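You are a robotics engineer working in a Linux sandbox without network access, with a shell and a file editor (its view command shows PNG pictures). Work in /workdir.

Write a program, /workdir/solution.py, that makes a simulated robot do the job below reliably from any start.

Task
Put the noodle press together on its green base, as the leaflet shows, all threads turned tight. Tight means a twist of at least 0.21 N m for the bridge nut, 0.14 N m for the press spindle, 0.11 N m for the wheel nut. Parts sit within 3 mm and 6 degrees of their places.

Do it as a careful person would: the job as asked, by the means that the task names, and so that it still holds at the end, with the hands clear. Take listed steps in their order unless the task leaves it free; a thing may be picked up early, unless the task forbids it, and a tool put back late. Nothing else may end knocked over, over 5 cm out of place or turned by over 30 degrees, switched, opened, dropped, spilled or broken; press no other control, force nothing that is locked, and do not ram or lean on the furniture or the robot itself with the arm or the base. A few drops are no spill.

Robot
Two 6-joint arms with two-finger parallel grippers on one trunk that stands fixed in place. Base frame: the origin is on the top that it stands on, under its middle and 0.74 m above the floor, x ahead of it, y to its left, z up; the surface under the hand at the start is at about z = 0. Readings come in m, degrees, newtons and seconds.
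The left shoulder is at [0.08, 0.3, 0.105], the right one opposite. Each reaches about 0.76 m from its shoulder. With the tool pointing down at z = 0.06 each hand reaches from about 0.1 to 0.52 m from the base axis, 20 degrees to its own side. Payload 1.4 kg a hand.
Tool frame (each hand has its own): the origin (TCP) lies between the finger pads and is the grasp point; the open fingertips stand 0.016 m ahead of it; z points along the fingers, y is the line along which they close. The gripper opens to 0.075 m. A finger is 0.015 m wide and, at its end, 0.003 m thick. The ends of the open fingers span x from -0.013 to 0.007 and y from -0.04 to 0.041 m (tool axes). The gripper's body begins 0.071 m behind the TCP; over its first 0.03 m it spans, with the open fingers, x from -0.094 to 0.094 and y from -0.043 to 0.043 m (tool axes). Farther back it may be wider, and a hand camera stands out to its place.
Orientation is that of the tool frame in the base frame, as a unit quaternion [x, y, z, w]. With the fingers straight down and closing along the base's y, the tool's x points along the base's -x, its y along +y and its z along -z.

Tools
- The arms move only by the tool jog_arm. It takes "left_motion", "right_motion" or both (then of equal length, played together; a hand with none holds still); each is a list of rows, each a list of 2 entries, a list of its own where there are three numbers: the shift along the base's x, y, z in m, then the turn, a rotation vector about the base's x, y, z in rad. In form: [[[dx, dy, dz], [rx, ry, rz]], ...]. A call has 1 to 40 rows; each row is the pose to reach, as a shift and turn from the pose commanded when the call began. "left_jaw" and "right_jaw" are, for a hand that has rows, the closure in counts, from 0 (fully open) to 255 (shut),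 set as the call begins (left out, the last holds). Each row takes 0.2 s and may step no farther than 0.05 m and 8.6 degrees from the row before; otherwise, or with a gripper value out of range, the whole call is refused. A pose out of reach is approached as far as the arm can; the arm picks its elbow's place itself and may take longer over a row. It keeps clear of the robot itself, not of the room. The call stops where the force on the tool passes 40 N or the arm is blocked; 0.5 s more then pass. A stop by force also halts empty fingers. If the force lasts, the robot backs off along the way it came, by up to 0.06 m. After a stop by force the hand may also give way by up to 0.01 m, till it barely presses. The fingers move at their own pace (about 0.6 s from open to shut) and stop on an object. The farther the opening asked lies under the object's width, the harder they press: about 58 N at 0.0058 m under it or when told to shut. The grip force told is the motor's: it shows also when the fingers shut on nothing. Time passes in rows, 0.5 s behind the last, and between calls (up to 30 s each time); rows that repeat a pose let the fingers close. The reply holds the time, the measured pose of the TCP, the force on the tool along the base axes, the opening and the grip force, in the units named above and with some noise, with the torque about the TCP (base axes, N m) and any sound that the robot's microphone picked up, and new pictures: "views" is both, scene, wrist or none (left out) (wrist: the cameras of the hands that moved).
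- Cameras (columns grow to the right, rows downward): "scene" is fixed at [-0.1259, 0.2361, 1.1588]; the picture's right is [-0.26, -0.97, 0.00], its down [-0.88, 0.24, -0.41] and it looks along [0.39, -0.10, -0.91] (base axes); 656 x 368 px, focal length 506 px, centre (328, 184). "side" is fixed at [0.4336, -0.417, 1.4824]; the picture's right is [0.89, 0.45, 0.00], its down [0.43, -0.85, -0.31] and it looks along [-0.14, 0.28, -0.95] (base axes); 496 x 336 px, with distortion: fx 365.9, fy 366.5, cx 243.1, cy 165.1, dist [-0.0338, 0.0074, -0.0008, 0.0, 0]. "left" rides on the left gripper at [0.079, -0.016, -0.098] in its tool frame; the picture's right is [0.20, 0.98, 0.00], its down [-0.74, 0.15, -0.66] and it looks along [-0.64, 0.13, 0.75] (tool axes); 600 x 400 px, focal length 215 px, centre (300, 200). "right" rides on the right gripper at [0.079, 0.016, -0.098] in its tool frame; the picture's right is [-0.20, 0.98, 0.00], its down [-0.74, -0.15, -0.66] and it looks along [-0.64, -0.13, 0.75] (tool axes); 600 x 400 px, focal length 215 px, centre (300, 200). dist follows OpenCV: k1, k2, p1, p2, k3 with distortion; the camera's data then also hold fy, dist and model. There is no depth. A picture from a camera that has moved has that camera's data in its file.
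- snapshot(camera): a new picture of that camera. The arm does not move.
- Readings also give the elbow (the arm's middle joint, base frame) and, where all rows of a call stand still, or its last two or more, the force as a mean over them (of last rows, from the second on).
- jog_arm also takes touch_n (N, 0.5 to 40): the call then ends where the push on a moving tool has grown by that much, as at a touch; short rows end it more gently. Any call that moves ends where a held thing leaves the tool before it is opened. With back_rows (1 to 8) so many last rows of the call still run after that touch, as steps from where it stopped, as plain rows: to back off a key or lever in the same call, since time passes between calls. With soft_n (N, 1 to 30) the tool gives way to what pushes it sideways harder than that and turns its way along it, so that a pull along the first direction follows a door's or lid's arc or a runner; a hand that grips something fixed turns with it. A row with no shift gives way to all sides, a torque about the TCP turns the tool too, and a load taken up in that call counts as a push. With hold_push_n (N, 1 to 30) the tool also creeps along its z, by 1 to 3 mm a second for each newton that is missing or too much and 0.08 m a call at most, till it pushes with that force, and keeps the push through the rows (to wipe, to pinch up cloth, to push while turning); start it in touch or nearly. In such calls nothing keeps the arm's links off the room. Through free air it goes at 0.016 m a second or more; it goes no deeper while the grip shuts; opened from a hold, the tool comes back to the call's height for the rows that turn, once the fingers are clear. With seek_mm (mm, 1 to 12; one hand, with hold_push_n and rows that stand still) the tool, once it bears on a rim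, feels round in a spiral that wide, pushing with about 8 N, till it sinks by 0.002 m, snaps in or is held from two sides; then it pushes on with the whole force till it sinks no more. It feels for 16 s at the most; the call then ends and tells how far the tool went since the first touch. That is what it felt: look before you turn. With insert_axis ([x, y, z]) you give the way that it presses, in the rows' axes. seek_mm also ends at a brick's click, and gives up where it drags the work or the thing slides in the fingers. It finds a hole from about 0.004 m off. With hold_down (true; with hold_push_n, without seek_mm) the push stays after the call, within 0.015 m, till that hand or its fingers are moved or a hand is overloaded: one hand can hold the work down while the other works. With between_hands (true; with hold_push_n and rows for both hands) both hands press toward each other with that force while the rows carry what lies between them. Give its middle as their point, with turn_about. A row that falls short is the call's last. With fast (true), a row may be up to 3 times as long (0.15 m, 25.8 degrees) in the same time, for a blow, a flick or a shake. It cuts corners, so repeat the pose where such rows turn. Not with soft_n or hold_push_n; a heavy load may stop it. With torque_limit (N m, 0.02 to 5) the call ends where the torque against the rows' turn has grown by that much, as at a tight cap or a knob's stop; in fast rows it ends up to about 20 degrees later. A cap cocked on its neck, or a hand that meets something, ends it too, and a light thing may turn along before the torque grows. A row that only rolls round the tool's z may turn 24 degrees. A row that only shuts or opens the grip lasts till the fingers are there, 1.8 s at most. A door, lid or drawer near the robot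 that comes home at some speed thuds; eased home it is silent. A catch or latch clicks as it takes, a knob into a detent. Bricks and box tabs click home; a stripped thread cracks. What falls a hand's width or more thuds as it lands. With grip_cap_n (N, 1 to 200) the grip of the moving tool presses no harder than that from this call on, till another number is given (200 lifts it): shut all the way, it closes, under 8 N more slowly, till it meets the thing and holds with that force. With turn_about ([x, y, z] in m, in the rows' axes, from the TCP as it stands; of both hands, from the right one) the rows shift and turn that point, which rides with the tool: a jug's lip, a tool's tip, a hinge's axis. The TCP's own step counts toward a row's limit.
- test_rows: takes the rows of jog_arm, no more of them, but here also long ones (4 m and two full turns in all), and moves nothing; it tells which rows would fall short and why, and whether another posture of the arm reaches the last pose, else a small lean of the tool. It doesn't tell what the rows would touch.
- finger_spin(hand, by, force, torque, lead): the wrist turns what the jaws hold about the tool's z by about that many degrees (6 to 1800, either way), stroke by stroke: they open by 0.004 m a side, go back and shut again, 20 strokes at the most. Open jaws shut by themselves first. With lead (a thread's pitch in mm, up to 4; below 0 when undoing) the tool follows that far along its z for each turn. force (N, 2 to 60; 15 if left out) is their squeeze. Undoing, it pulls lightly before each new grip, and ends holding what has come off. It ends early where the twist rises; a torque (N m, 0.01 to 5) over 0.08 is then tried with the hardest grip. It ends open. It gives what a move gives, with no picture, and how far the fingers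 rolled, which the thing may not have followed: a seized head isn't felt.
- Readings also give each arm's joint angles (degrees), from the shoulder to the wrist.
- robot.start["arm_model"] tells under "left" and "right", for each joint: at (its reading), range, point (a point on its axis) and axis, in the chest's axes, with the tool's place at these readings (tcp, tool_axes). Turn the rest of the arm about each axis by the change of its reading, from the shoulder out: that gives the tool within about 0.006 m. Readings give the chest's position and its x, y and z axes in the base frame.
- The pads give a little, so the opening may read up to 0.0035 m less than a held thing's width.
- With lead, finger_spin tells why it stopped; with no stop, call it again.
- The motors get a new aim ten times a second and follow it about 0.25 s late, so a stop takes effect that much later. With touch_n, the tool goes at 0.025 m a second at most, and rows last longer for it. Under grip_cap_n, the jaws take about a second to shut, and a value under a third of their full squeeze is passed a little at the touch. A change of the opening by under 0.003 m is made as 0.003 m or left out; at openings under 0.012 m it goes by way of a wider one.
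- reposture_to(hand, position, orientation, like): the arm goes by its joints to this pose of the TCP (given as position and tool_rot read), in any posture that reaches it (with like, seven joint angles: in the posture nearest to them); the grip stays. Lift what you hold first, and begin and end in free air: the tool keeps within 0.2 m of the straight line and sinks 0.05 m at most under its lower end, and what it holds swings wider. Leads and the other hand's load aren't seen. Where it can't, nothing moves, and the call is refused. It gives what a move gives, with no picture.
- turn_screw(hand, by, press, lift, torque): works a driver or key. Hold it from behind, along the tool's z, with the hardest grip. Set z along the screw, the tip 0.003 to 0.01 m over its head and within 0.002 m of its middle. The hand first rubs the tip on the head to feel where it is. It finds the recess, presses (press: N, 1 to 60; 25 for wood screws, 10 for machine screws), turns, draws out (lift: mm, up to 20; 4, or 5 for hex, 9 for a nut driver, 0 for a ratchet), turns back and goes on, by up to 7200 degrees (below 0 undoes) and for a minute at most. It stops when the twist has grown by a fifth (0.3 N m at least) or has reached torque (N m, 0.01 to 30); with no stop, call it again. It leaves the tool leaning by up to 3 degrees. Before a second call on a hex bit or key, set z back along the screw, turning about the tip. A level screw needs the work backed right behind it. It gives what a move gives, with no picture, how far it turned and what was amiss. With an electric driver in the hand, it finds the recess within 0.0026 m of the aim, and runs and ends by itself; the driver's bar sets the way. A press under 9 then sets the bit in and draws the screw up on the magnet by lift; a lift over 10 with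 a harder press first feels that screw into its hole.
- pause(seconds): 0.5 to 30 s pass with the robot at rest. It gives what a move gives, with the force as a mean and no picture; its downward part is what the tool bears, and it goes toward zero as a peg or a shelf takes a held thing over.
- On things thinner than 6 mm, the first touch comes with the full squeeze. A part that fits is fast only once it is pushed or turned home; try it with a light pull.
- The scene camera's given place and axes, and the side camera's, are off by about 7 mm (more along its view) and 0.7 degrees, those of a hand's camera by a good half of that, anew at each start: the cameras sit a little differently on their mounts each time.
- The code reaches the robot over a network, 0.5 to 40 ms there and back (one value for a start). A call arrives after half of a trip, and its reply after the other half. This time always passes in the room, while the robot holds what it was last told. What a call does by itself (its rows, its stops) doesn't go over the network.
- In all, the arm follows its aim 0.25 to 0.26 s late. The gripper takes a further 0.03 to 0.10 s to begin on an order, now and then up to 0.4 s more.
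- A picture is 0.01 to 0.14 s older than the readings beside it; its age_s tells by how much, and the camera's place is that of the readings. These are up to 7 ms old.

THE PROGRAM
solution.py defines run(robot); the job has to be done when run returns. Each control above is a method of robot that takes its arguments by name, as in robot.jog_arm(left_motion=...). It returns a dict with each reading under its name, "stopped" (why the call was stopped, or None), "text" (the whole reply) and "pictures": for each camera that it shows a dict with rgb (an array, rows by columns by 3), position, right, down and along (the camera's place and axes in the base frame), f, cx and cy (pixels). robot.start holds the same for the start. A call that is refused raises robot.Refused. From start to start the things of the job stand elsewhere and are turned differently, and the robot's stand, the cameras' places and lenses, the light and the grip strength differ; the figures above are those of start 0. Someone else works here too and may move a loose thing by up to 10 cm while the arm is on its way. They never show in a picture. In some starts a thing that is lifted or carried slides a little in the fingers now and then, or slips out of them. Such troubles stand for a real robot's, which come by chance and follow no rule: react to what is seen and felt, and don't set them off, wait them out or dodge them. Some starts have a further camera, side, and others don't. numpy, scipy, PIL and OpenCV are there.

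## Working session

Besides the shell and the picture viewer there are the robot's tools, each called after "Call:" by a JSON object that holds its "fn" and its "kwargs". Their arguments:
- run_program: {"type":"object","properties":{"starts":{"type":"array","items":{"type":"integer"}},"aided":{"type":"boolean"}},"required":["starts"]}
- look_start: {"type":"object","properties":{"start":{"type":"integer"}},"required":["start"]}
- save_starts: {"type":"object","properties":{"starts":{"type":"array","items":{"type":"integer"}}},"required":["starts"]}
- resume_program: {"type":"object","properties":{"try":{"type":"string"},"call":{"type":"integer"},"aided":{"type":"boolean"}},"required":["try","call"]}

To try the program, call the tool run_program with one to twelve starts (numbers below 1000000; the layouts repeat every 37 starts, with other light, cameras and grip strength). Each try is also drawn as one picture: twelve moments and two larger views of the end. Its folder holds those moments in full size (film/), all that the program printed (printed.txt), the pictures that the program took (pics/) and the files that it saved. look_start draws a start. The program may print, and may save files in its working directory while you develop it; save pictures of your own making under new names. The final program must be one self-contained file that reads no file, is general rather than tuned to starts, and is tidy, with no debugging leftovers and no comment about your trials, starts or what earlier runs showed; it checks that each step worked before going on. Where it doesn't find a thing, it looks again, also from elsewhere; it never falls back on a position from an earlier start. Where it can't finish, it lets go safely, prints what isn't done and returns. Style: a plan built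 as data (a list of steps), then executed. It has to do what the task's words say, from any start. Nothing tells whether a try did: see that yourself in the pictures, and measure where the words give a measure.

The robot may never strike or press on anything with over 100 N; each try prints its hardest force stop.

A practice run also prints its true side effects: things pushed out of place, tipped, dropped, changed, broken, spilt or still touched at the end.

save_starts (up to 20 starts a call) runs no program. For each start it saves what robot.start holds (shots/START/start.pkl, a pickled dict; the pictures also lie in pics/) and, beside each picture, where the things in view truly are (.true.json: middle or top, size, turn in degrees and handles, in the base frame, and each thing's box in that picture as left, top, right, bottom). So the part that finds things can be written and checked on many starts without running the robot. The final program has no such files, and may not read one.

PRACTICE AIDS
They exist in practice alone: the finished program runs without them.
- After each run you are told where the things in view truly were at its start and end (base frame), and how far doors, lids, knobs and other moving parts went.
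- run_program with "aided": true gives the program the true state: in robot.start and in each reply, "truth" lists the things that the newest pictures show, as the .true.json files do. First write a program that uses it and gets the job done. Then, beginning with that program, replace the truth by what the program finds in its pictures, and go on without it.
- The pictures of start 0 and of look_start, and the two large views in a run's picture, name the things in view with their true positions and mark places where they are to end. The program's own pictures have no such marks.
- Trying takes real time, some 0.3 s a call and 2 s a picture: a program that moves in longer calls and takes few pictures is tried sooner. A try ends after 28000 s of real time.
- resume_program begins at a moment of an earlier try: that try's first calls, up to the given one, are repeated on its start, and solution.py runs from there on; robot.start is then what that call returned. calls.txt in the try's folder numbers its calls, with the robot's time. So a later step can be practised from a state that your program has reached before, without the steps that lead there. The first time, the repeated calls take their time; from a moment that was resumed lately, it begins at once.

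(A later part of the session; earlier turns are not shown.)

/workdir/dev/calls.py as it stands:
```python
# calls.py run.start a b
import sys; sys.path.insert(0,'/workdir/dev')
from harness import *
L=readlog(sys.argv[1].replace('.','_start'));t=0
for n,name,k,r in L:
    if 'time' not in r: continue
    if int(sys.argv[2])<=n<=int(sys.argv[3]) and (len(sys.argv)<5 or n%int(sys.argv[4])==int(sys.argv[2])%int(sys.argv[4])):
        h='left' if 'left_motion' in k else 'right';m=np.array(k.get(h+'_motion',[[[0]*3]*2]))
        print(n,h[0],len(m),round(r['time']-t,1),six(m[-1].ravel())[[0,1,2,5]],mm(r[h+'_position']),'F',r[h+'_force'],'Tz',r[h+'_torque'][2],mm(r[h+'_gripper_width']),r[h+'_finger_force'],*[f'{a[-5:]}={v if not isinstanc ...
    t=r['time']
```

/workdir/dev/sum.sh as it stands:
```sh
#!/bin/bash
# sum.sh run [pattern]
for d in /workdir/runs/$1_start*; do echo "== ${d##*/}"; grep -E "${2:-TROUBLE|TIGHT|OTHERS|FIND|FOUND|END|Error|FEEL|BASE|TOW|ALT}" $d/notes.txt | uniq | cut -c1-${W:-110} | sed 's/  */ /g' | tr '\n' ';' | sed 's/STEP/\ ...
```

Call:
{"fn": "run_program", "kwargs": {"starts": [51,68,70,75,103,110,76,82,88,95,98,106], "aided": true}}

```text
start 51: the program ran to its end; ended at 2267 s after 906 calls; force stops 0; side effects: none; picture: runs/036_start51/film.png
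truly, at the start (base frame, m): drip pan middle [0.193, -0.058, 0.009], turned 24.0 degrees; noodle sieve middle [0.169, 0.143, 0.013], turned 39.0 degrees; barrel yoke middle [0.205, 0.334, 0.008], turned 78.0 degrees; noodle die middle [0.281, -0.199, 0.007], turned 29.0 degrees; dough barrel middle [0.508, -0.091, 0.03], turned -99.0 degrees; wooden plunger middle [0.211, -0.293, 0.04], turned 11.0 degrees; thrust pad middle [0.501, -0.256, 0.009], turned -124.0 degrees; press bridge middle [0.504, 0.121, 0.012], turned -89.0 degrees; short pillar middle [0.419, -0.417, 0.028], turned 135.0 degrees; tall pillar middle [0.394, -0.18, 0.05], turned -62.0 degrees; short pillar middle [0.511, -0.417, 0.028], turned 106.0 degrees; tall pillar middle [0.437, -0.259, 0.05], turned -53.0 degrees; hand wheel middle [0.378, 0.402, 0.006], turned 126.0 degrees; bridge nut middle [0.34, -0.377, 0.01], turned 41.0 degrees; bridge nut middle [0.505, -0.185, 0.01], turned -34.0 degrees; press spindle middle [0.591, -0.359, 0.013], turned -131.0 degrees
truly, at the end (base frame, m): drip pan middle [0.36, -0.001, 0.027], turned 3.0 degrees; noodle sieve middle [0.36, -0.001, 0.034], turned 2.0 degrees; barrel yoke middle [0.361, 0.001, 0.081], turned 90.0 degrees; noodle die middle [0.361, 0.0, 0.09], turned 81.0 degrees; dough barrel middle [0.361, 0.0, 0.116], turned -179.0 degrees; wooden plunger middle [0.362, -0.001, 0.126], turned 68.0 degrees; thrust pad middle [0.361, -0.001, 0.167], turned -174.0 degrees; press bridge middle [0.36, 0.0, 0.195], turned -90.0 degrees; short pillar middle [0.361, 0.082, 0.045], turned -144.0 degrees; tall pillar middle [0.361, 0.082, 0.133], turned -32.0 degrees; short pillar middle [0.361, -0.082, 0.045], turned 165.0 degrees; tall pillar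 middle [0.361, -0.082, 0.133], turned -15.0 degrees; hand wheel middle [0.36, 0.0, 0.231], turned 84.0 degrees; bridge nut middle [0.36, -0.082, 0.207], turned 139.0 degrees; bridge nut middle [0.36, 0.082, 0.207], turned 42.0 degrees; press spindle middle [0.36, 0.0, 0.212], turned -47.0 degrees

start 68: the program ran to its end; ended at 1713 s after 817 calls; force stops 0; side effects: none; picture: runs/036_start68/film.png
truly, at the start (base frame, m): drip pan middle [0.335, 0.283, 0.009], turned -108.0 degrees; noodle sieve middle [0.452, 0.541, 0.013], turned 130.0 degrees; barrel yoke middle [0.663, 0.309, 0.008], turned -136.0 degrees; noodle die middle [0.125, 0.102, 0.007], turned -114.0 degrees; dough barrel middle [0.23, 0.001, 0.03], turned 73.0 degrees; wooden plunger middle [0.101, -0.098, 0.04], turned -106.0 degrees; thrust pad middle [0.433, -0.251, 0.009], turned -1.0 degrees; press bridge middle [0.732, 0.255, 0.012], turned 34.0 degrees; short pillar middle [0.553, 0.082, 0.028], turned 49.0 degrees; tall pillar middle [0.325, -0.027, 0.05], turned -107.0 degrees; short pillar middle [0.388, -0.188, 0.028], turned 4.0 degrees; tall pillar middle [0.294, -0.096, 0.05], turned -127.0 degrees; hand wheel middle [0.51, 0.37, 0.006], turned -121.0 degrees; bridge nut middle [0.29, 0.055, 0.01], turned -156.0 degrees; bridge nut middle [0.15, -0.293, 0.01], turned -72.0 degrees; press spindle middle [0.21, -0.199, 0.013], turned -36.0 degrees
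truly, at the end (base frame, m): drip pan middle [0.431, 0.135, 0.027], turned -75.0 degrees; noodle sieve middle [0.432, 0.134, 0.034], turned 124.0 degrees; barrel yoke middle [0.431, 0.134, 0.081], turned -135.0 degrees; noodle die middle [0.431, 0.134, 0.09], turned -89.0 degrees; dough barrel middle [0.432, 0.134, 0.116], turned 89.0 degrees; wooden plunger middle [0.031, -0.124, 0.02], turned -65.0 degrees; thrust pad middle [0.433, -0.251, 0.009], turned -1.0 degrees; press bridge middle [0.732, 0.255, 0.012], turned 34.0 degrees; short pillar middle [0.49, 0.192, 0.046], turned -6.0 degrees; tall pillar middle [0.325, -0.027, 0.05], turned -107.0 degrees; short pillar middle [0.374, 0.076, 0.046], turned 28.0 degrees; tall pillar middle [0.294, -0.096, 0.05], turned -127.0 degrees; hand wheel middle [0.51, 0.37, 0.006], turned -121.0 degrees; bridge nut middle [0.29, 0.055, 0.01], turned -156.0 degrees; bridge nut middle [0.15, -0.293, 0.01], turned -72.0 degrees; press spindle middle [0.21, -0.199, 0.013], turned -36.0 degrees

start 70: the program ran to its end; ended at 2393 s after 968 calls; force stops 0; side effects: none; picture: runs/036_start70/film.png
truly, at the start (base frame, m): drip pan middle [0.15, -0.184, 0.009], turned 95.0 degrees; noodle sieve middle [0.126, 0.0, 0.013], turned -25.0 degrees; barrel yoke middle [0.344, 0.013, 0.008], turned -101.0 degrees; noodle die middle [0.302, -0.444, 0.007], turned -38.0 degrees; dough barrel middle [0.411, -0.71, 0.03], turned 51.0 degrees; wooden plunger middle [0.173, -0.566, 0.04], turned 5.0 degrees; thrust pad middle [0.187, -0.73, 0.009], turned 26.0 degrees; press bridge middle [0.474, -0.034, 0.012], turned -91.0 degrees; short pillar middle [0.389, -0.421, 0.028], turned -56.0 degrees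; tall pillar middle [0.481, -0.438, 0.05], turned -112.0 degrees; short pillar middle [0.516, -0.652, 0.028], turned 124.0 degrees; tall pillar middle [0.511, -0.498, 0.05], turned -109.0 degrees; hand wheel middle [0.46, 0.206, 0.006], turned 113.0 degrees; bridge nut middle [0.36, -0.631, 0.01], turned -73.0 degrees; bridge nut middle [0.108, -0.501, 0.01], turned -114.0 degrees; press spindle middle [0.581, -0.496, 0.013], turned 16.0 degrees
truly, at the end (base frame, m): drip pan middle [0.361, -0.25, 0.027], turned 47.0 degrees; noodle sieve middle [0.361, -0.25, 0.034], turned -71.0 degrees; barrel yoke middle [0.36, -0.251, 0.081], turned -90.0 degrees; noodle die middle [0.36, -0.25, 0.09], turned -8.0 degrees; dough barrel middle [0.359, -0.251, 0.116], turned 104.0 degrees; wooden plunger middle [0.36, -0.25, 0.126], turned 84.0 degrees; thrust pad middle [0.359, -0.25, 0.167], turned 98.0 degrees; press bridge middle [0.36, -0.25, 0.195], turned -90.0 degrees; short pillar middle [0.361, -0.168, 0.045], turned -15.0 degrees; tall pillar middle [0.361, -0.168, 0.133], turned -85.0 degrees; short pillar middle [0.36, -0.332, 0.045], turned 134.0 degrees; tall pillar middle [0.36, -0.332, 0.133], turned -89.0 degrees; hand wheel middle [0.36, -0.25, 0.231], turned 123.0 degrees; bridge nut middle [0.36, -0.168, 0.207], turned -40.0 degrees; press spindle middle [0.36, -0.25, 0.212], turned -60.0 degrees; wheel nut middle [0.36, -0.25, 0.245], turned 167.0 degrees

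start 75: the program ran to its end; ended at 2344 s after 927 calls; force stops 0; side effects: none; picture: runs/036_start75/film.png
truly, at the start (base frame, m): drip pan middle [0.155, 0.016, 0.009], turned 103.0 degrees; noodle sieve middle [0.332, 0.026, 0.013], turned 1.0 degrees; barrel yoke middle [0.311, 0.166, 0.008], turned 176.0 degrees; noodle die middle [0.218, -0.339, 0.007], turned -172.0 degrees; dough barrel middle [0.179, -0.153, 0.03], turned 72.0 degrees; wooden plunger middle [0.398, -0.624, 0.04], turned 86.0 degrees; thrust pad middle [0.474, -0.571, 0.009], turned 92.0 degrees; press bridge middle [0.554, 0.165, 0.012], turned 2.0 degrees; short pillar middle [0.516, -0.277, 0.028], turned -69.0 degrees; tall pillar middle [0.465, -0.223, 0.05], turned -72.0 degrees; short pillar middle [0.511, -0.123, 0.028], turned -124.0 degrees; tall pillar middle [0.351, -0.307, 0.05], turned -75.0 degrees; hand wheel middle [0.336, 0.37, 0.006], turned 153.0 degrees; bridge nut middle [0.352, -0.516, 0.01], turned 26.0 degrees; bridge nut middle [0.222, -0.403, 0.01], turned -14.0 degrees; press spindle middle [0.367, -0.379, 0.013], turned 111.0 degrees
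truly, at the end (base frame, m): drip pan middle [0.359, -0.151, 0.027], turned 67.0 degrees; noodle sieve middle [0.36, -0.15, 0.034], turned -18.0 degrees; barrel yoke middle [0.36, -0.149, 0.081], turned 89.0 degrees; noodle die middle [0.36, -0.15, 0.09], turned -100.0 degrees; dough barrel middle [0.36, -0.15, 0.116], turned 71.0 degrees; wooden plunger middle [0.361, -0.15, 0.126], turned 143.0 degrees; thrust pad middle [0.36, -0.15, 0.167], turned 133.0 degrees; press bridge middle [0.36, -0.15, 0.195], turned -90.0 degrees; short pillar middle [0.36, -0.232, 0.045], turned -67.0 degrees; tall pillar middle [0.361, -0.068, 0.133], turned -113.0 degrees; short pillar middle [0.361, -0.068, 0.045], turned -116.0 degrees; tall pillar middle [0.36, -0.233, 0.133], turned -64.0 degrees; hand wheel middle [0.36, -0.151, 0.231], turned 135.0 degrees; bridge nut middle [0.36, -0.232, 0.207], turned 119.0 degrees; bridge nut middle [0.36, -0.068, 0.207], turned 119.0 degrees; press spindle middle [0.36, -0.15, 0.212], turned -110.0 degrees

start 103: the program ran to its end; ended at 2312 s after 949 calls; force stops 0; side effects: none; picture: runs/036_start103/film.png
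truly, at the start (base frame, m): drip pan middle [0.125, 0.056, 0.009], turned 85.0 degrees; noodle sieve middle [0.192, 0.231, 0.013], turned -121.0 degrees; barrel yoke middle [0.392, 0.232, 0.008], turned -82.0 degrees; noodle die middle [0.301, -0.266, 0.007], turned 129.0 degrees; dough barrel middle [0.204, -0.135, 0.03], turned 167.0 degrees; wooden plunger middle [0.303, -0.47, 0.04], turned -42.0 degrees; thrust pad middle [0.322, -0.361, 0.009], turned 32.0 degrees; press bridge middle [0.545, 0.245, 0.012], turned 102.0 degrees; short pillar middle [0.127, -0.051, 0.028], turned 70.0 degrees; tall pillar middle [0.394, -0.253, 0.05], turned -95.0 degrees; short pillar middle [0.48, -0.134, 0.028], turned -152.0 degrees; tall pillar middle [0.467, -0.225, 0.05], turned -77.0 degrees; hand wheel middle [0.5, 0.469, 0.006], turned 109.0 degrees; bridge nut middle [0.508, -0.307, 0.01], turned -160.0 degrees; bridge nut middle [0.125, -0.231, 0.01], turned 142.0 degrees; press spindle middle [0.438, -0.459, 0.013], turned 174.0 degrees
truly, at the end (base frame, m): drip pan middle [0.361, -0.049, 0.027], turned 37.0 degrees; noodle sieve middle [0.361, -0.051, 0.034], turned -93.0 degrees; barrel yoke middle [0.36, -0.051, 0.081], turned -90.0 degrees; noodle die middle [0.36, -0.05, 0.09], turned 138.0 degrees; dough barrel middle [0.359, -0.049, 0.116], turned 167.0 degrees; wooden plunger middle [0.359, -0.049, 0.126], turned 35.0 degrees; thrust pad middle [0.36, -0.05, 0.167], turned 74.0 degrees; press bridge middle [0.36, -0.05, 0.195], turned 90.0 degrees; short pillar middle [0.36, -0.133, 0.045], turned 96.0 degrees; tall pillar middle [0.36, -0.132, 0.133], turned -76.0 degrees; short pillar middle [0.361, 0.032, 0.045], turned -131.0 degrees;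 tall pillar middle [0.36, 0.033, 0.133], turned -47.0 degrees; hand wheel middle [0.36, -0.051, 0.231], turned 129.0 degrees; bridge nut middle [0.36, -0.132, 0.207], turned 134.0 degrees; bridge nut middle [0.36, 0.032, 0.207], turned -100.0 degrees; press spindle middle [0.36, -0.05, 0.212], turned -113.0 degrees

start 110: the program ran to its end; ended at 1268 s after 676 calls; force stops 0; side effects: none; picture: runs/036_start110/film.png
truly, at the start (base frame, m): drip pan middle [0.166, -0.093, 0.009], turned 98.0 degrees; noodle sieve middle [0.254, 0.061, 0.013], turned 95.0 degrees; barrel yoke middle [0.405, 0.028, 0.008], turned 65.0 degrees; noodle die middle [0.174, -0.392, 0.007], turned -88.0 degrees; dough barrel middle [0.368, -0.658, 0.03], turned 36.0 degrees; wooden plunger middle [0.404, -0.746, 0.04], turned -107.0 degrees; thrust pad middle [0.335, -0.442, 0.009], turned 83.0 degrees; press bridge middle [0.55, -0.062, 0.012], turned 81.0 degrees; short pillar middle [0.392, -0.571, 0.028], turned 93.0 degrees; tall pillar middle [0.573, -0.297, 0.05], turned -55.0 degrees; short pillar middle [0.154, -0.25, 0.028], turned -52.0 degrees; tall pillar middle [0.475, -0.378, 0.05], turned -78.0 degrees; hand wheel middle [0.469, 0.232, 0.006], turned 180.0 degrees; bridge nut middle [0.47, -0.285, 0.01], turned 117.0 degrees; bridge nut middle [0.113, -0.577, 0.01], turned 178.0 degrees; press spindle middle [0.524, -0.486, 0.013], turned -34.0 degrees
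truly, at the end (base frame, m): drip pan middle [0.361, -0.251, 0.027], turned -42.0 degrees; noodle sieve middle [0.362, -0.251, 0.034], turned 103.0 degrees; barrel yoke middle [0.361, -0.251, 0.081], turned 90.0 degrees; noodle die middle [0.361, -0.25, 0.09], turned -107.0 degrees; dough barrel middle [0.36, -0.249, 0.116], turned 97.0 degrees; wooden plunger middle [0.361, -0.249, 0.126], turned -45.0 degrees; thrust pad middle [0.361, -0.249, 0.167], turned 123.0 degrees; press bridge middle [0.551, -0.076, 0.012], turned 45.0 degrees; tall pillar middle [0.361, -0.332, 0.133], turned -82.0 degrees; tall pillar middle [0.36, -0.168, 0.133], turned -80.0 degrees; hand wheel middle [0.469, 0.232, 0.006], turned 180.0 degrees; bridge nut middle [0.47, -0.285, 0.01], turned 117.0 degrees; bridge nut middle [0.113, -0.577, 0.01], turned 178.0 degrees; press spindle middle [0.524, -0.486, 0.013], turned -34.0 degrees; wheel nut middle [0.428, -0.508, 0.008], turned 50.0 degrees; spindle holder middle [0.46, -0.57, 0.018], turned -90.0 degrees

start 76: the program ran to its end; ended at 2329 s after 937 calls; force stops 0; side effects: none; picture: runs/036_start76/film.png
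truly, at the start (base frame, m): drip pan middle [0.142, 0.469, 0.009], turned -127.0 degrees; noodle sieve middle [0.545, 0.664, 0.013], turned 168.0 degrees; barrel yoke middle [0.395, 0.49, 0.008], turned -61.0 degrees; noodle die middle [0.11, 0.167, 0.007], turned 7.0 degrees; dough barrel middle [0.098, 0.005, 0.03], turned 176.0 degrees; wooden plunger middle [0.464, -0.179, 0.04], turned -6.0 degrees; thrust pad middle [0.426, 0.004, 0.009], turned -48.0 degrees; press bridge middle [0.577, 0.487, 0.012], turned -61.0 degrees; short pillar middle [0.255, 0.373, 0.028], turned -107.0 degrees; tall pillar middle [0.375, 0.075, 0.05], turned -127.0 degrees; short pillar middle [0.192, 0.201, 0.028], turned -6.0 degrees; tall pillar middle [0.379, -0.006, 0.05], turned -91.0 degrees; hand wheel middle [0.339, 0.701, 0.006], turned 0.0 degrees; bridge nut middle [0.473, 0.219, 0.01], turned 73.0 degrees; bridge nut middle [0.428, -0.306, 0.01], turned 56.0 degrees; press spindle middle [0.478, 0.121, 0.013], turned 72.0 degrees
truly, at the end (base frame, m): drip pan middle [0.359, 0.249, 0.027], turned -132.0 degrees; noodle sieve middle [0.358, 0.248, 0.034], turned 101.0 degrees; barrel yoke middle [0.359, 0.249, 0.081], turned -90.0 degrees; noodle die middle [0.36, 0.249, 0.09], turned 16.0 degrees; dough barrel middle [0.36, 0.249, 0.116], turned -13.0 degrees; wooden plunger middle [0.361, 0.249, 0.126], turned 29.0 degrees; thrust pad middle [0.361, 0.25, 0.167], turned 34.0 degrees; press bridge middle [0.36, 0.249, 0.195], turned -90.0 degrees; short pillar middle [0.36, 0.332, 0.045], turned -156.0 degrees; tall pillar middle [0.36, 0.333, 0.133], turned -107.0 degrees; short pillar middle [0.359, 0.167, 0.045], turned -13.0 degrees; tall pillar middle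 [0.359, 0.169, 0.133], turned -70.0 degrees; hand wheel middle [0.36, 0.249, 0.231], turned -46.0 degrees; bridge nut middle [0.36, 0.332, 0.207], turned 58.0 degrees; bridge nut middle [0.36, 0.168, 0.207], turned 137.0 degrees; press spindle middle [0.36, 0.249, 0.212], turned -152.0 degrees

start 82: the program ran to its end; ended at 2367 s after 934 calls; force stops 0; side effects: none; picture: runs/036_start82/film.png
truly, at the start (base frame, m): drip pan middle [0.206, 0.36, 0.009], turned 120.0 degrees; noodle sieve middle [0.186, 0.521, 0.013], turned -39.0 degrees; barrel yoke middle [0.354, 0.405, 0.008], turned -98.0 degrees; noodle die middle [0.364, -0.058, 0.007], turned -83.0 degrees; dough barrel middle [0.321, -0.382, 0.03], turned -176.0 degrees; wooden plunger middle [0.277, -0.055, 0.04], turned 100.0 degrees; thrust pad middle [0.55, -0.041, 0.009], turned -14.0 degrees; press bridge middle [0.513, 0.302, 0.012], turned -90.0 degrees; short pillar middle [0.259, -0.238, 0.028], turned 8.0 degrees; tall pillar middle [0.471, 0.045, 0.05], turned -93.0 degrees; short pillar middle [0.437, -0.325, 0.028], turned -119.0 degrees; tall pillar middle [0.505, -0.014, 0.05], turned -81.0 degrees; hand wheel middle [0.354, 0.579, 0.006], turned 169.0 degrees; bridge nut middle [0.516, 0.064, 0.01], turned 105.0 degrees; bridge nut middle [0.623, -0.123, 0.01], turned 163.0 degrees; press spindle middle [0.429, -0.237, 0.013], turned 4.0 degrees
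truly, at the end (base frame, m): drip pan middle [0.36, 0.15, 0.027], turned -31.0 degrees; noodle sieve middle [0.36, 0.15, 0.034], turned -129.0 degrees; barrel yoke middle [0.361, 0.149, 0.081], turned -90.0 degrees; noodle die middle [0.36, 0.15, 0.09], turned -54.0 degrees; dough barrel middle [0.36, 0.151, 0.116], turned -136.0 degrees; wooden plunger middle [0.361, 0.15, 0.126], turned 127.0 degrees; thrust pad middle [0.361, 0.15, 0.167], turned -61.0 degrees; press bridge middle [0.36, 0.149, 0.195], turned -90.0 degrees; short pillar middle [0.361, 0.231, 0.045], turned 58.0 degrees; tall pillar middle [0.361, 0.231, 0.133], turned -13.0 degrees; short pillar middle [0.36, 0.068, 0.045], turned -69.0 degrees; tall pillar middle [0.36, 0.068, 0.133], turned -112.0 degrees; hand wheel middle [0.36, 0.149, 0.231], turned 125.0 degrees; bridge nut middle [0.36, 0.232, 0.207], turned -156.0 degrees; bridge nut middle [0.36, 0.068, 0.207], turned -112.0 degrees; press spindle middle [0.36, 0.149, 0.212], turned 176.0 degrees

start 88: the program ran to its end; ended at 2519 s after 1019 calls; force stops 0; side effects: none; picture: runs/036_start88/film.png
truly, at the start (base frame, m): drip pan middle [0.193, -0.058, 0.009], turned 24.0 degrees; noodle sieve middle [0.169, 0.143, 0.013], turned 39.0 degrees; barrel yoke middle [0.205, 0.334, 0.008], turned 78.0 degrees; noodle die middle [0.281, -0.199, 0.007], turned 29.0 degrees; dough barrel middle [0.508, -0.091, 0.03], turned -99.0 degrees; wooden plunger middle [0.211, -0.293, 0.04], turned 11.0 degrees; thrust pad middle [0.501, -0.256, 0.009], turned -124.0 degrees; press bridge middle [0.504, 0.121, 0.012], turned -89.0 degrees; short pillar middle [0.419, -0.417, 0.028], turned 135.0 degrees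; tall pillar middle [0.394, -0.18, 0.05], turned -62.0 degrees; short pillar middle [0.511, -0.417, 0.028], turned 106.0 degrees; tall pillar middle [0.437, -0.259, 0.05], turned -53.0 degrees; hand wheel middle [0.378, 0.402, 0.006], turned 126.0 degrees; bridge nut middle [0.34, -0.377, 0.01], turned 41.0 degrees; bridge nut middle [0.505, -0.185, 0.01], turned -34.0 degrees; press spindle middle [0.591, -0.359, 0.013], turned -131.0 degrees
truly, at the end (base frame, m): drip pan middle [0.36, 0.0, 0.027], turned 1.0 degrees; noodle sieve middle [0.36, 0.0, 0.034], turned 11.0 degrees; barrel yoke middle [0.36, -0.001, 0.081], turned 91.0 degrees; noodle die middle [0.359, 0.0, 0.09], turned 19.0 degrees; dough barrel middle [0.359, 0.001, 0.116], turned -80.0 degrees; wooden plunger middle [0.359, 0.001, 0.126], turned 107.0 degrees; thrust pad middle [0.358, 0.001, 0.167], turned -174.0 degrees; press bridge middle [0.359, 0.0, 0.195], turned -90.0 degrees; short pillar middle [0.359, 0.083, 0.045], turned -146.0 degrees; tall pillar middle [0.359, 0.083, 0.133], turned -32.0 degrees; short pillar middle [0.36, -0.081, 0.045], turned 167.0 degrees; tall pillar middle [0.36, -0.081, 0.133], turned -21.0 degrees; hand wheel middle [0.359, 0.0, 0.231], turned 67.0 degrees; bridge nut middle [0.36, -0.082, 0.207], turned 149.0 degrees; bridge nut middle [0.359, 0.082, 0.207], turned 38.0 degrees; press spindle middle [0.359, 0.0, 0.212], turned -64.0 degrees

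start 95: the program ran to its end; ended at 2293 s after 905 calls; force stops 0; side effects: none; picture: runs/036_start95/film.png
truly, at the start (base frame, m): drip pan middle [0.218, 0.329, 0.009], turned 176.0 degrees; noodle sieve middle [0.237, 0.499, 0.013], turned -123.0 degrees; barrel yoke middle [0.432, 0.511, 0.008], turned 73.0 degrees; noodle die middle [0.199, 0.065, 0.007], turned 146.0 degrees; dough barrel middle [0.343, -0.213, 0.03], turned 134.0 degrees; wooden plunger middle [0.353, -0.298, 0.04], turned 74.0 degrees; thrust pad middle [0.288, 0.005, 0.009], turned -138.0 degrees; press bridge middle [0.433, 0.332, 0.012], turned -161.0 degrees; short pillar middle [0.167, 0.142, 0.028], turned 109.0 degrees; tall pillar middle [0.535, 0.051, 0.05], turned -107.0 degrees; short pillar middle [0.234, 0.178, 0.028], turned 115.0 degrees; tall pillar middle [0.552, -0.062, 0.05], turned -109.0 degrees; hand wheel middle [0.192, 0.635, 0.006], turned 176.0 degrees; bridge nut middle [0.326, -0.053, 0.01], turned 53.0 degrees; bridge nut middle [0.543, 0.131, 0.01], turned 106.0 degrees; press spindle middle [0.136, -0.177, 0.013], turned 86.0 degrees
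truly, at the end (base frame, m): drip pan middle [0.361, 0.149, 0.027], turned 159.0 degrees; noodle sieve middle [0.36, 0.149, 0.034], turned 163.0 degrees; barrel yoke middle [0.361, 0.149, 0.081], turned -90.0 degrees; noodle die middle [0.361, 0.15, 0.09], turned -164.0 degrees; dough barrel middle [0.36, 0.149, 0.116], turned -166.0 degrees; wooden plunger middle [0.359, 0.15, 0.126], turned 106.0 degrees; thrust pad middle [0.359, 0.15, 0.167], turned -97.0 degrees; press bridge middle [0.359, 0.15, 0.195], turned -90.0 degrees; short pillar middle [0.36, 0.068, 0.045], turned 80.0 degrees; tall pillar middle [0.36, 0.231, 0.133], turned -54.0 degrees; short pillar middle [0.361, 0.232, 0.045], turned 173.0 degrees; tall pillar middle [0.36, 0.068, 0.133], turned -77.0 degrees; hand wheel middle [0.359, 0.15, 0.231], turned 94.0 degrees; bridge nut middle [0.36, 0.068, 0.207], turned 111.0 degrees; bridge nut middle [0.36, 0.232, 0.207], turned 178.0 degrees; press spindle middle [0.359, 0.15, 0.212], turned -98.0 degrees

start 98: the program ran to its end; ended at 2245 s after 875 calls; force stops 1, the hardest at 40 N; side effects: none; picture: runs/036_start98/film.png
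truly, at the start (base frame, m): drip pan middle [0.245, 0.213, 0.009], turned 68.0 degrees; noodle sieve middle [0.217, 0.357, 0.013], turned -13.0 degrees; barrel yoke middle [0.391, 0.237, 0.008], turned -80.0 degrees; noodle die middle [0.213, 0.079, 0.007], turned -3.0 degrees; dough barrel middle [0.206, -0.359, 0.03], turned 151.0 degrees; wooden plunger middle [0.232, -0.087, 0.04], turned -13.0 degrees; thrust pad middle [0.379, -0.41, 0.009], turned -87.0 degrees; press bridge middle [0.488, 0.16, 0.012], turned 93.0 degrees; short pillar middle [0.535, -0.158, 0.028], turned -155.0 degrees; tall pillar middle [0.36, -0.239, 0.05], turned -106.0 degrees; short pillar middle [0.183, -0.502, 0.028], turned -178.0 degrees; tall pillar middle [0.351, -0.292, 0.05], turned -102.0 degrees; hand wheel middle [0.608, 0.415, 0.006], turned -124.0 degrees; bridge nut middle [0.267, -0.255, 0.01], turned 77.0 degrees; bridge nut middle [0.44, -0.395, 0.01], turned -150.0 degrees; press spindle middle [0.134, -0.16, 0.013], turned 69.0 degrees
truly, at the end (base frame, m): drip pan middle [0.36, -0.001, 0.027], turned -17.0 degrees; noodle sieve middle [0.359, 0.0, 0.034], turned -41.0 degrees; barrel yoke middle [0.36, 0.0, 0.081], turned -90.0 degrees; noodle die middle [0.36, 0.0, 0.09], turned -54.0 degrees; dough barrel middle [0.36, 0.0, 0.116], turned -77.0 degrees; wooden plunger middle [0.36, 0.0, 0.126], turned -16.0 degrees; thrust pad middle [0.36, 0.0, 0.167], turned -37.0 degrees; press bridge middle [0.36, 0.0, 0.195], turned 90.0 degrees; short pillar middle [0.36, 0.082, 0.045], turned -126.0 degrees; tall pillar middle [0.359, 0.083, 0.133], turned -71.0 degrees; short pillar middle [0.36, -0.082, 0.045], turned -128.0 degrees; tall pillar middle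 [0.359, -0.082, 0.133], turned -63.0 degrees; hand wheel middle [0.36, 0.0, 0.231], turned -117.0 degrees; bridge nut middle [0.36, 0.082, 0.207], turned 154.0 degrees; bridge nut middle [0.36, -0.082, 0.207], turned -64.0 degrees; press spindle middle [0.36, 0.0, 0.212], turned -108.0 degrees

start 106: the program ran to its end; ended at 2033 s after 955 calls; force stops 0; side effects: none; picture: runs/036_start106/film.png
truly, at the start (base frame, m): drip pan middle [0.22, -0.013, 0.009], turned -138.0 degrees; noodle sieve middle [0.124, 0.154, 0.013], turned 64.0 degrees; barrel yoke middle [0.38, 0.03, 0.008], turned -95.0 degrees; noodle die middle [0.181, -0.139, 0.007], turned 114.0 degrees; dough barrel middle [0.474, -0.759, 0.03], turned -146.0 degrees; wooden plunger middle [0.307, -0.41, 0.04], turned 161.0 degrees; thrust pad middle [0.234, -0.689, 0.009], turned -161.0 degrees; press bridge middle [0.48, -0.077, 0.012], turned -97.0 degrees; short pillar middle [0.3, -0.478, 0.028], turned 84.0 degrees; tall pillar middle [0.492, -0.361, 0.05], turned -103.0 degrees; short pillar middle [0.187, -0.246, 0.028], turned -70.0 degrees; tall pillar middle [0.427, -0.439, 0.05], turned -109.0 degrees; hand wheel middle [0.426, 0.215, 0.006], turned 77.0 degrees; bridge nut middle [0.584, -0.482, 0.01], turned -76.0 degrees; bridge nut middle [0.046, -0.524, 0.01], turned -149.0 degrees; press spindle middle [0.38, -0.606, 0.013], turned -100.0 degrees
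truly, at the end (base frame, m): drip pan middle [0.36, -0.25, 0.027], turned -179.0 degrees; noodle sieve middle [0.36, -0.25, 0.034], turned 58.0 degrees; barrel yoke middle [0.36, -0.251, 0.081], turned -90.0 degrees; noodle die middle [0.36, -0.25, 0.09], turned 82.0 degrees; dough barrel middle [0.359, -0.25, 0.116], turned -95.0 degrees; wooden plunger middle [0.36, -0.25, 0.126], turned -159.0 degrees; press bridge middle [0.36, -0.25, 0.195], turned -90.0 degrees; short pillar middle [0.361, -0.332, 0.046], turned 97.0 degrees; tall pillar middle [0.36, -0.167, 0.133], turned -113.0 degrees; short pillar middle [0.36, -0.168, 0.045], turned -61.0 degrees; tall pillar middle [0.361, -0.332, 0.133], turned -109.0 degrees; hand wheel middle [0.426, 0.215, 0.006], turned 77.0 degrees; bridge nut middle [0.36, -0.168, 0.207], turned 5.0 degrees; bridge nut middle [0.836, 0.207, 0.013], turned -177.0 degrees; press spindle middle [0.38, -0.606, 0.013], turned -100.0 degrees; wheel nut middle [0.387, -0.52, 0.008], turned -138.0 degrees
```

```bash
cd /workdir && W=120 dev/sum.sh 036 "TROUBLE|FIND|Error|TOW|Stopped"
```

```text
== 036_start103
TROUBLE hand wheel: it isn't where it was;
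== 036_start106
TROUBLE drip pan: it isn't where it was;TROUBLE bridge nut: it slipped out of the fingers;515 FIND;TROUBLE bridge nut: it doesn't go in;TROUBLE bridge nut: it slipped out of the fingers;784 FIND;TROUBLE bridge nut: neither hand can take it where it seems to be;830 FIND;TROUBLE bridge nut: it is nowhere to be seen;871 FIND;TROUBLE bridge nut: what was found is something else;915 FIND;TROUBLE bridge nut: it is nowhere to be seen;TROUBLE Stopped: the bridge nut could not be fitted. Not done: bridge nut, press spindle, hand wheel, wheel nut.;
== 036_start110
TROUBLE press bridge: it slipped out of the fingers;434 FIND;TROUBLE press bridge: the fingers didn't get it;TROUBLE press bridge: it isn't where it was;467 FIND;TROUBLE press bridge: it is nowhere to be seen;509 FIND;TROUBLE press bridge: the fingers didn't get it;TROUBLE press bridge: it isn't where it was;538 FIND;TROUBLE press bridge: it is nowhere to be seen;580 FIND;TROUBLE press bridge: it is nowhere to be seen;622 FIND;TROUBLE press bridge: it isn't where it was;634 FIND;TROUBLE press bridge: it is nowhere to be seen;TROUBLE Stopped: the press bridge could not be fitted. Not done: press bridge, bridge nut, bridge nut, press spindle, h;
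== 036_start51
TROUBLE wooden plunger: it doesn't go in;TROUBLE press spindle: it doesn't go in;
== 036_start68
TROUBLE barrel yoke: it can't be set down as it is held;TROUBLE wooden plunger: it slipped out of the fingers;336 FIND;TROUBLE wooden plunger: it is nowhere to be seen;380 FIND;TROUBLE wooden plunger: it is nowhere to be seen;424 FIND;TROUBLE wooden plunger: it is nowhere to be seen;468 FIND;TROUBLE wooden plunger: it is nowhere to be seen;512 FIND;TROUBLE wooden plunger: it is nowhere to be seen;556 FIND;TROUBLE wooden plunger: it is nowhere to be seen;600 FIND;TROUBLE wooden plunger: it is nowhere to be seen;644 FIND;TROUBLE wooden plunger: it is nowhere to be seen;688 FIND;TROUBLE wooden plunger: it is nowhere to be seen;732 FIND;TROUBLE wooden plunger: it is nowhere to be seen;776 FIND;TROUBLE wooden plunger: it is nowhere to be seen;TROUBLE Stopped: the wooden plunger could not be fitted. Not done: wooden plunger, thrust pad, tall pillar, tall pillar;
== 036_start70
TROUBLE drip pan: it isn't where it was;TROUBLE noodle sieve: it slipped out of the fingers;88 FIND;TROUBLE bridge nut: it slipped out of the fingers;545 FIND;
== 036_start75
TROUBLE barrel yoke: it slipped out of the fingers;198 FIND;TROUBLE press bridge: it can't be set down as it is held;TROUBLE hand wheel: it slipped out of the fingers;777 FIND;TROUBLE hand wheel: it isn't where it was;TROUBLE hand wheel: it slipped out of the fingers;799 FIND;
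== 036_start76
TROUBLE dough barrel: the fingers didn't get it;TROUBLE hand wheel: it doesn't go in;
== 036_start82
TROUBLE drip pan: it doesn't go in;TROUBLE bridge nut: the arm was stopped on its way;TROUBLE wheel nut: the thread has not caught;
== 036_start88
TROUBLE dough barrel: it isn't where it was;TROUBLE bridge nut: it slipped out of the fingers;440 FIND;TROUBLE press spindle: it isn't where it was;694 FIND;TROUBLE press spindle: it is nowhere to be seen;734 FIND;TROUBLE press spindle: it isn't where it was;
== 036_start95
TROUBLE press spindle: it isn't where it was;610 FIND;TROUBLE press spindle: it is nowhere to be seen;651 FIND;
== 036_start98
TROUBLE bridge nut: the arm was stopped on its way;
```

```bash
cd /workdir && grep -n -B12 -A45 "press bridge: it slipped" runs/036_start110/notes.txt | cut -c1-200; cd dev; python calls.py 036.110 426 436
```

```text
155-414 inserted [1.  0.5 0.5] 0 [-0.3, 0.3, 1.7] 0.01 22.1 52.9
156-415 look lr sup 0.84 base 0.74 [ 0.3  0.  -0.3  0.1  0.4  0.2] 
157-419 look lr sup 0.82 base 0.69 [ 0.1  0.1  0.   0.1  0.2 -0. ] 
158-PLACED tall pillar [0.2 0.8 0. ] [([0.361, -0.332, 0.133], 0, [0.083, 0.183], -82.0), ([0.36, -0.168, 0.133], 0, [0.083, 0.183], -80.0)]
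159-420 STATE done 10 t=719
160-STEP 11 press bridge
161-420 choose right 40 
162-425 look r sup 0.97 base -1.00 [ 0.4  0.  -0.  -0.1  0.1 -0.1] 
163-427 look r sup 0.88 base -1.00 [ 0.1  0.1 -0.   0.  -0.1 -0. ] 
164-433 look r sup 0.85 base -1.00 [-0.3  0.2 -0.  -0.3 -1.5 -0. ] 
165-433 STATE picked 26.0 t=743
166-434 !! heard: thud, thud | stopped in row 16 (right hand): the held thing left the tool; the commanded pose is now the measured one
167:TROUBLE press bridge: it slipped out of the fingers
168-434 FIND
169-434 STATE find t=747
170-437 look r sup -1.00 base 0.78 [ 0. -0. -0. -0.  0.  0.] 
171-437 FOUND [ 0.554 -0.093  0.012] [-0. -0.  1.] [([0.552, -0.089, 0.012], 180, [0.0, 0.024], 75.0)]
172-437 choose right 40 
173-441 look r sup 0.71 base -1.00 [-7.5  2.4  0.  -0.1  0.   0.3] ALT
174-443 look r sup 0.74 base -1.00 [-0.1  0.3  0.  -0.1  0.  -0.1] 
175-450 look r sup 0.75 base -1.00 [ 0.  -0.1  0.  -0.   0.  -0.1] 
176-TROUBLE press bridge: the fingers didn't get it
177-450 choose right 40 
178-453 look r sup 0.69 base -1.00 [ 0.6 -4.1 -0.1  0.1 -0.   1.1] ALT
179-455 look r sup 0.70 base -1.00 [ 0.2  0.   0.1 -0.1  0.  -0. ] 
180-463 look r sup 0.75 base -1.00 [ 5.9  6.1 -0.1  0.1 -0.   1.2] ALT
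181-TROUBLE press bridge: the fingers didn't get it
182-463 choose right 50 
183-466 look r sup 0.04 base -1.00 [-0.  0.  0. -0.  0.  0.] 
184-TROUBLE press bridge: it isn't where it was
185-467 FIND
186-467 STATE find t=798
187-469 look r sup -1.00 base 0.74 [-0. -0.  0. -0.  0.  0.] 
188-473 look l sup -1.00 base 0.63 [ 0.3 -0.3  0.  -0.  -0.   0. ] 
189-509 look rrrrrrllllllss sup -1.00 base 0.89 [ 0.  -0.2  0.  -0.   0.   0.2] 
190-TROUBLE press bridge: it is nowhere to be seen
191-509 FIND
192-509 STATE find t=886
193-511 look r sup -1.00 base 0.75 [-0. -0. -0.  0. -0.  0.] 
194-511 FOUND [ 0.556 -0.085  0.012] [-0. -0.  1.] [([0.556, -0.081, 0.012], 180, [0.0, 0.024], 77.0)]
195-511 choose right 50 
196-514 look r sup 0.75 base -1.00 [-4.   1.9  0.  -0.   0.   0.5] ALT
197-516 look r sup 0.65 base -1.00 [-0.1  0.   0.  -0.   0.   0.1] 
198-523 look r sup 0.78 base -1.00 [-3.4  5.5 -0.   0.  -0.  -4.7] ALT
199-TROUBLE press bridge: the fingers didn't get it
200-523 choose right 30 
201-526 look r sup 0.76 base -1.00 [ 0.1 -0.6  0.  -0.   0.  -0. ] 
202-528 look r sup 0.73 base -1.00 [ 0.2  0.   0.  -0.1  0.  -0.1] 
203-534 look r sup 0.00 base -1.00 [0. 0. 0. 0. 0. 0.] 
204-TROUBLE press bridge: the fingers didn't get it
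205-534 choose right 40 [ 0.54 -0.04]
206-537 look r sup 0.03 base -1.00 [-0.  0.  0.  0.  0.  0.] 
207-TROUBLE press bridge: it isn't where it was
208-538 FIND
209-538 STATE find t=946
210-540 look r sup -1.00 base 0.68 [ 0. -0.  0. -0.  0.  0.] 
211-544 look l sup -1.00 base 0.64 [-0. -0.  0. -0.  0.  0.] 
212-580 look rrrrrrllllllss sup -1.00 base 0.89 [ 0.  -0.1  0.   0.   0.   0. ] 
426 r 5 1.7 [ -0.9  -3.3 -42.7  -0.5] [547.4 -68.3  36.8] F [-4.0, -1.9, 0.2] Tz 0.03 44.2 0.0 
427 r 1 0.7 [0. 0. 0. 0.] [547.8 -69.3  36.8] F [0.0, -0.2, -0.1] Tz 0.0 44.2 0.0 views=wrist 
428 r 4 1.5 [  2.2   0.7 -12.   -0.1] [551.4 -68.6  25.3] F [-0.2, -0.2, 0.3] Tz 0.05 44.2 0.0 
429 r 1 0.7 [-1.8  0.9 -0.4  0.3] [550.2 -68.2  24.1] F [-0.3, -0.8, -0.3] Tz 0.0 44.2 0.1 
430 r 1 1.4 [0. 0. 0. 0.] [549.7 -67.4  24. ] F [-1.5, -0.7, 0.6] Tz -0.06 26.0 52.7 cap_n=200 t_jaw=255 
431 r 6 1.8 [-0.4  0.6 49.9  0.1] [541.1 -72.   50.7] F [-0.2, -0.4, -2.9] Tz -0.01 26.0 53.2 
432 r 4 1.4 [ 8.6  4.5 23.4  0.1] [550.8 -69.1  74.1] F [-3.1, 0.0, -3.0] Tz -0.03 26.0 53.1 
433 r 1 0.7 [0. 0. 0. 0.] [550.3 -67.8  74.3] F [1.1, 0.3, -1.9] Tz 0.02 26.0 52.7 views=wrist 
434 r 22 3.9 [-190.4 -183.4  182.     8.7] [ 478.4 -154.2  348.8] F [1.7, 0.6, 0.9] Tz -0.01 0.0 40.8 heard: thud, thud | stopped in row 16 (right hand): the held thing left the tool
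435 r 19 4.5 [ -82.4   65.3 -184.3   80.9] [398.1 -89.7 165.7] F [0.1, 0.0, 0.3] Tz -0.05 0.0 40.5 
436 r 5 1.5 [-23.   19.1 -17.8  19. ] [373.4 -69.8 148.7] F [-0.1, 0.3, 0.3] Tz -0.04 0.0 41.2 
```

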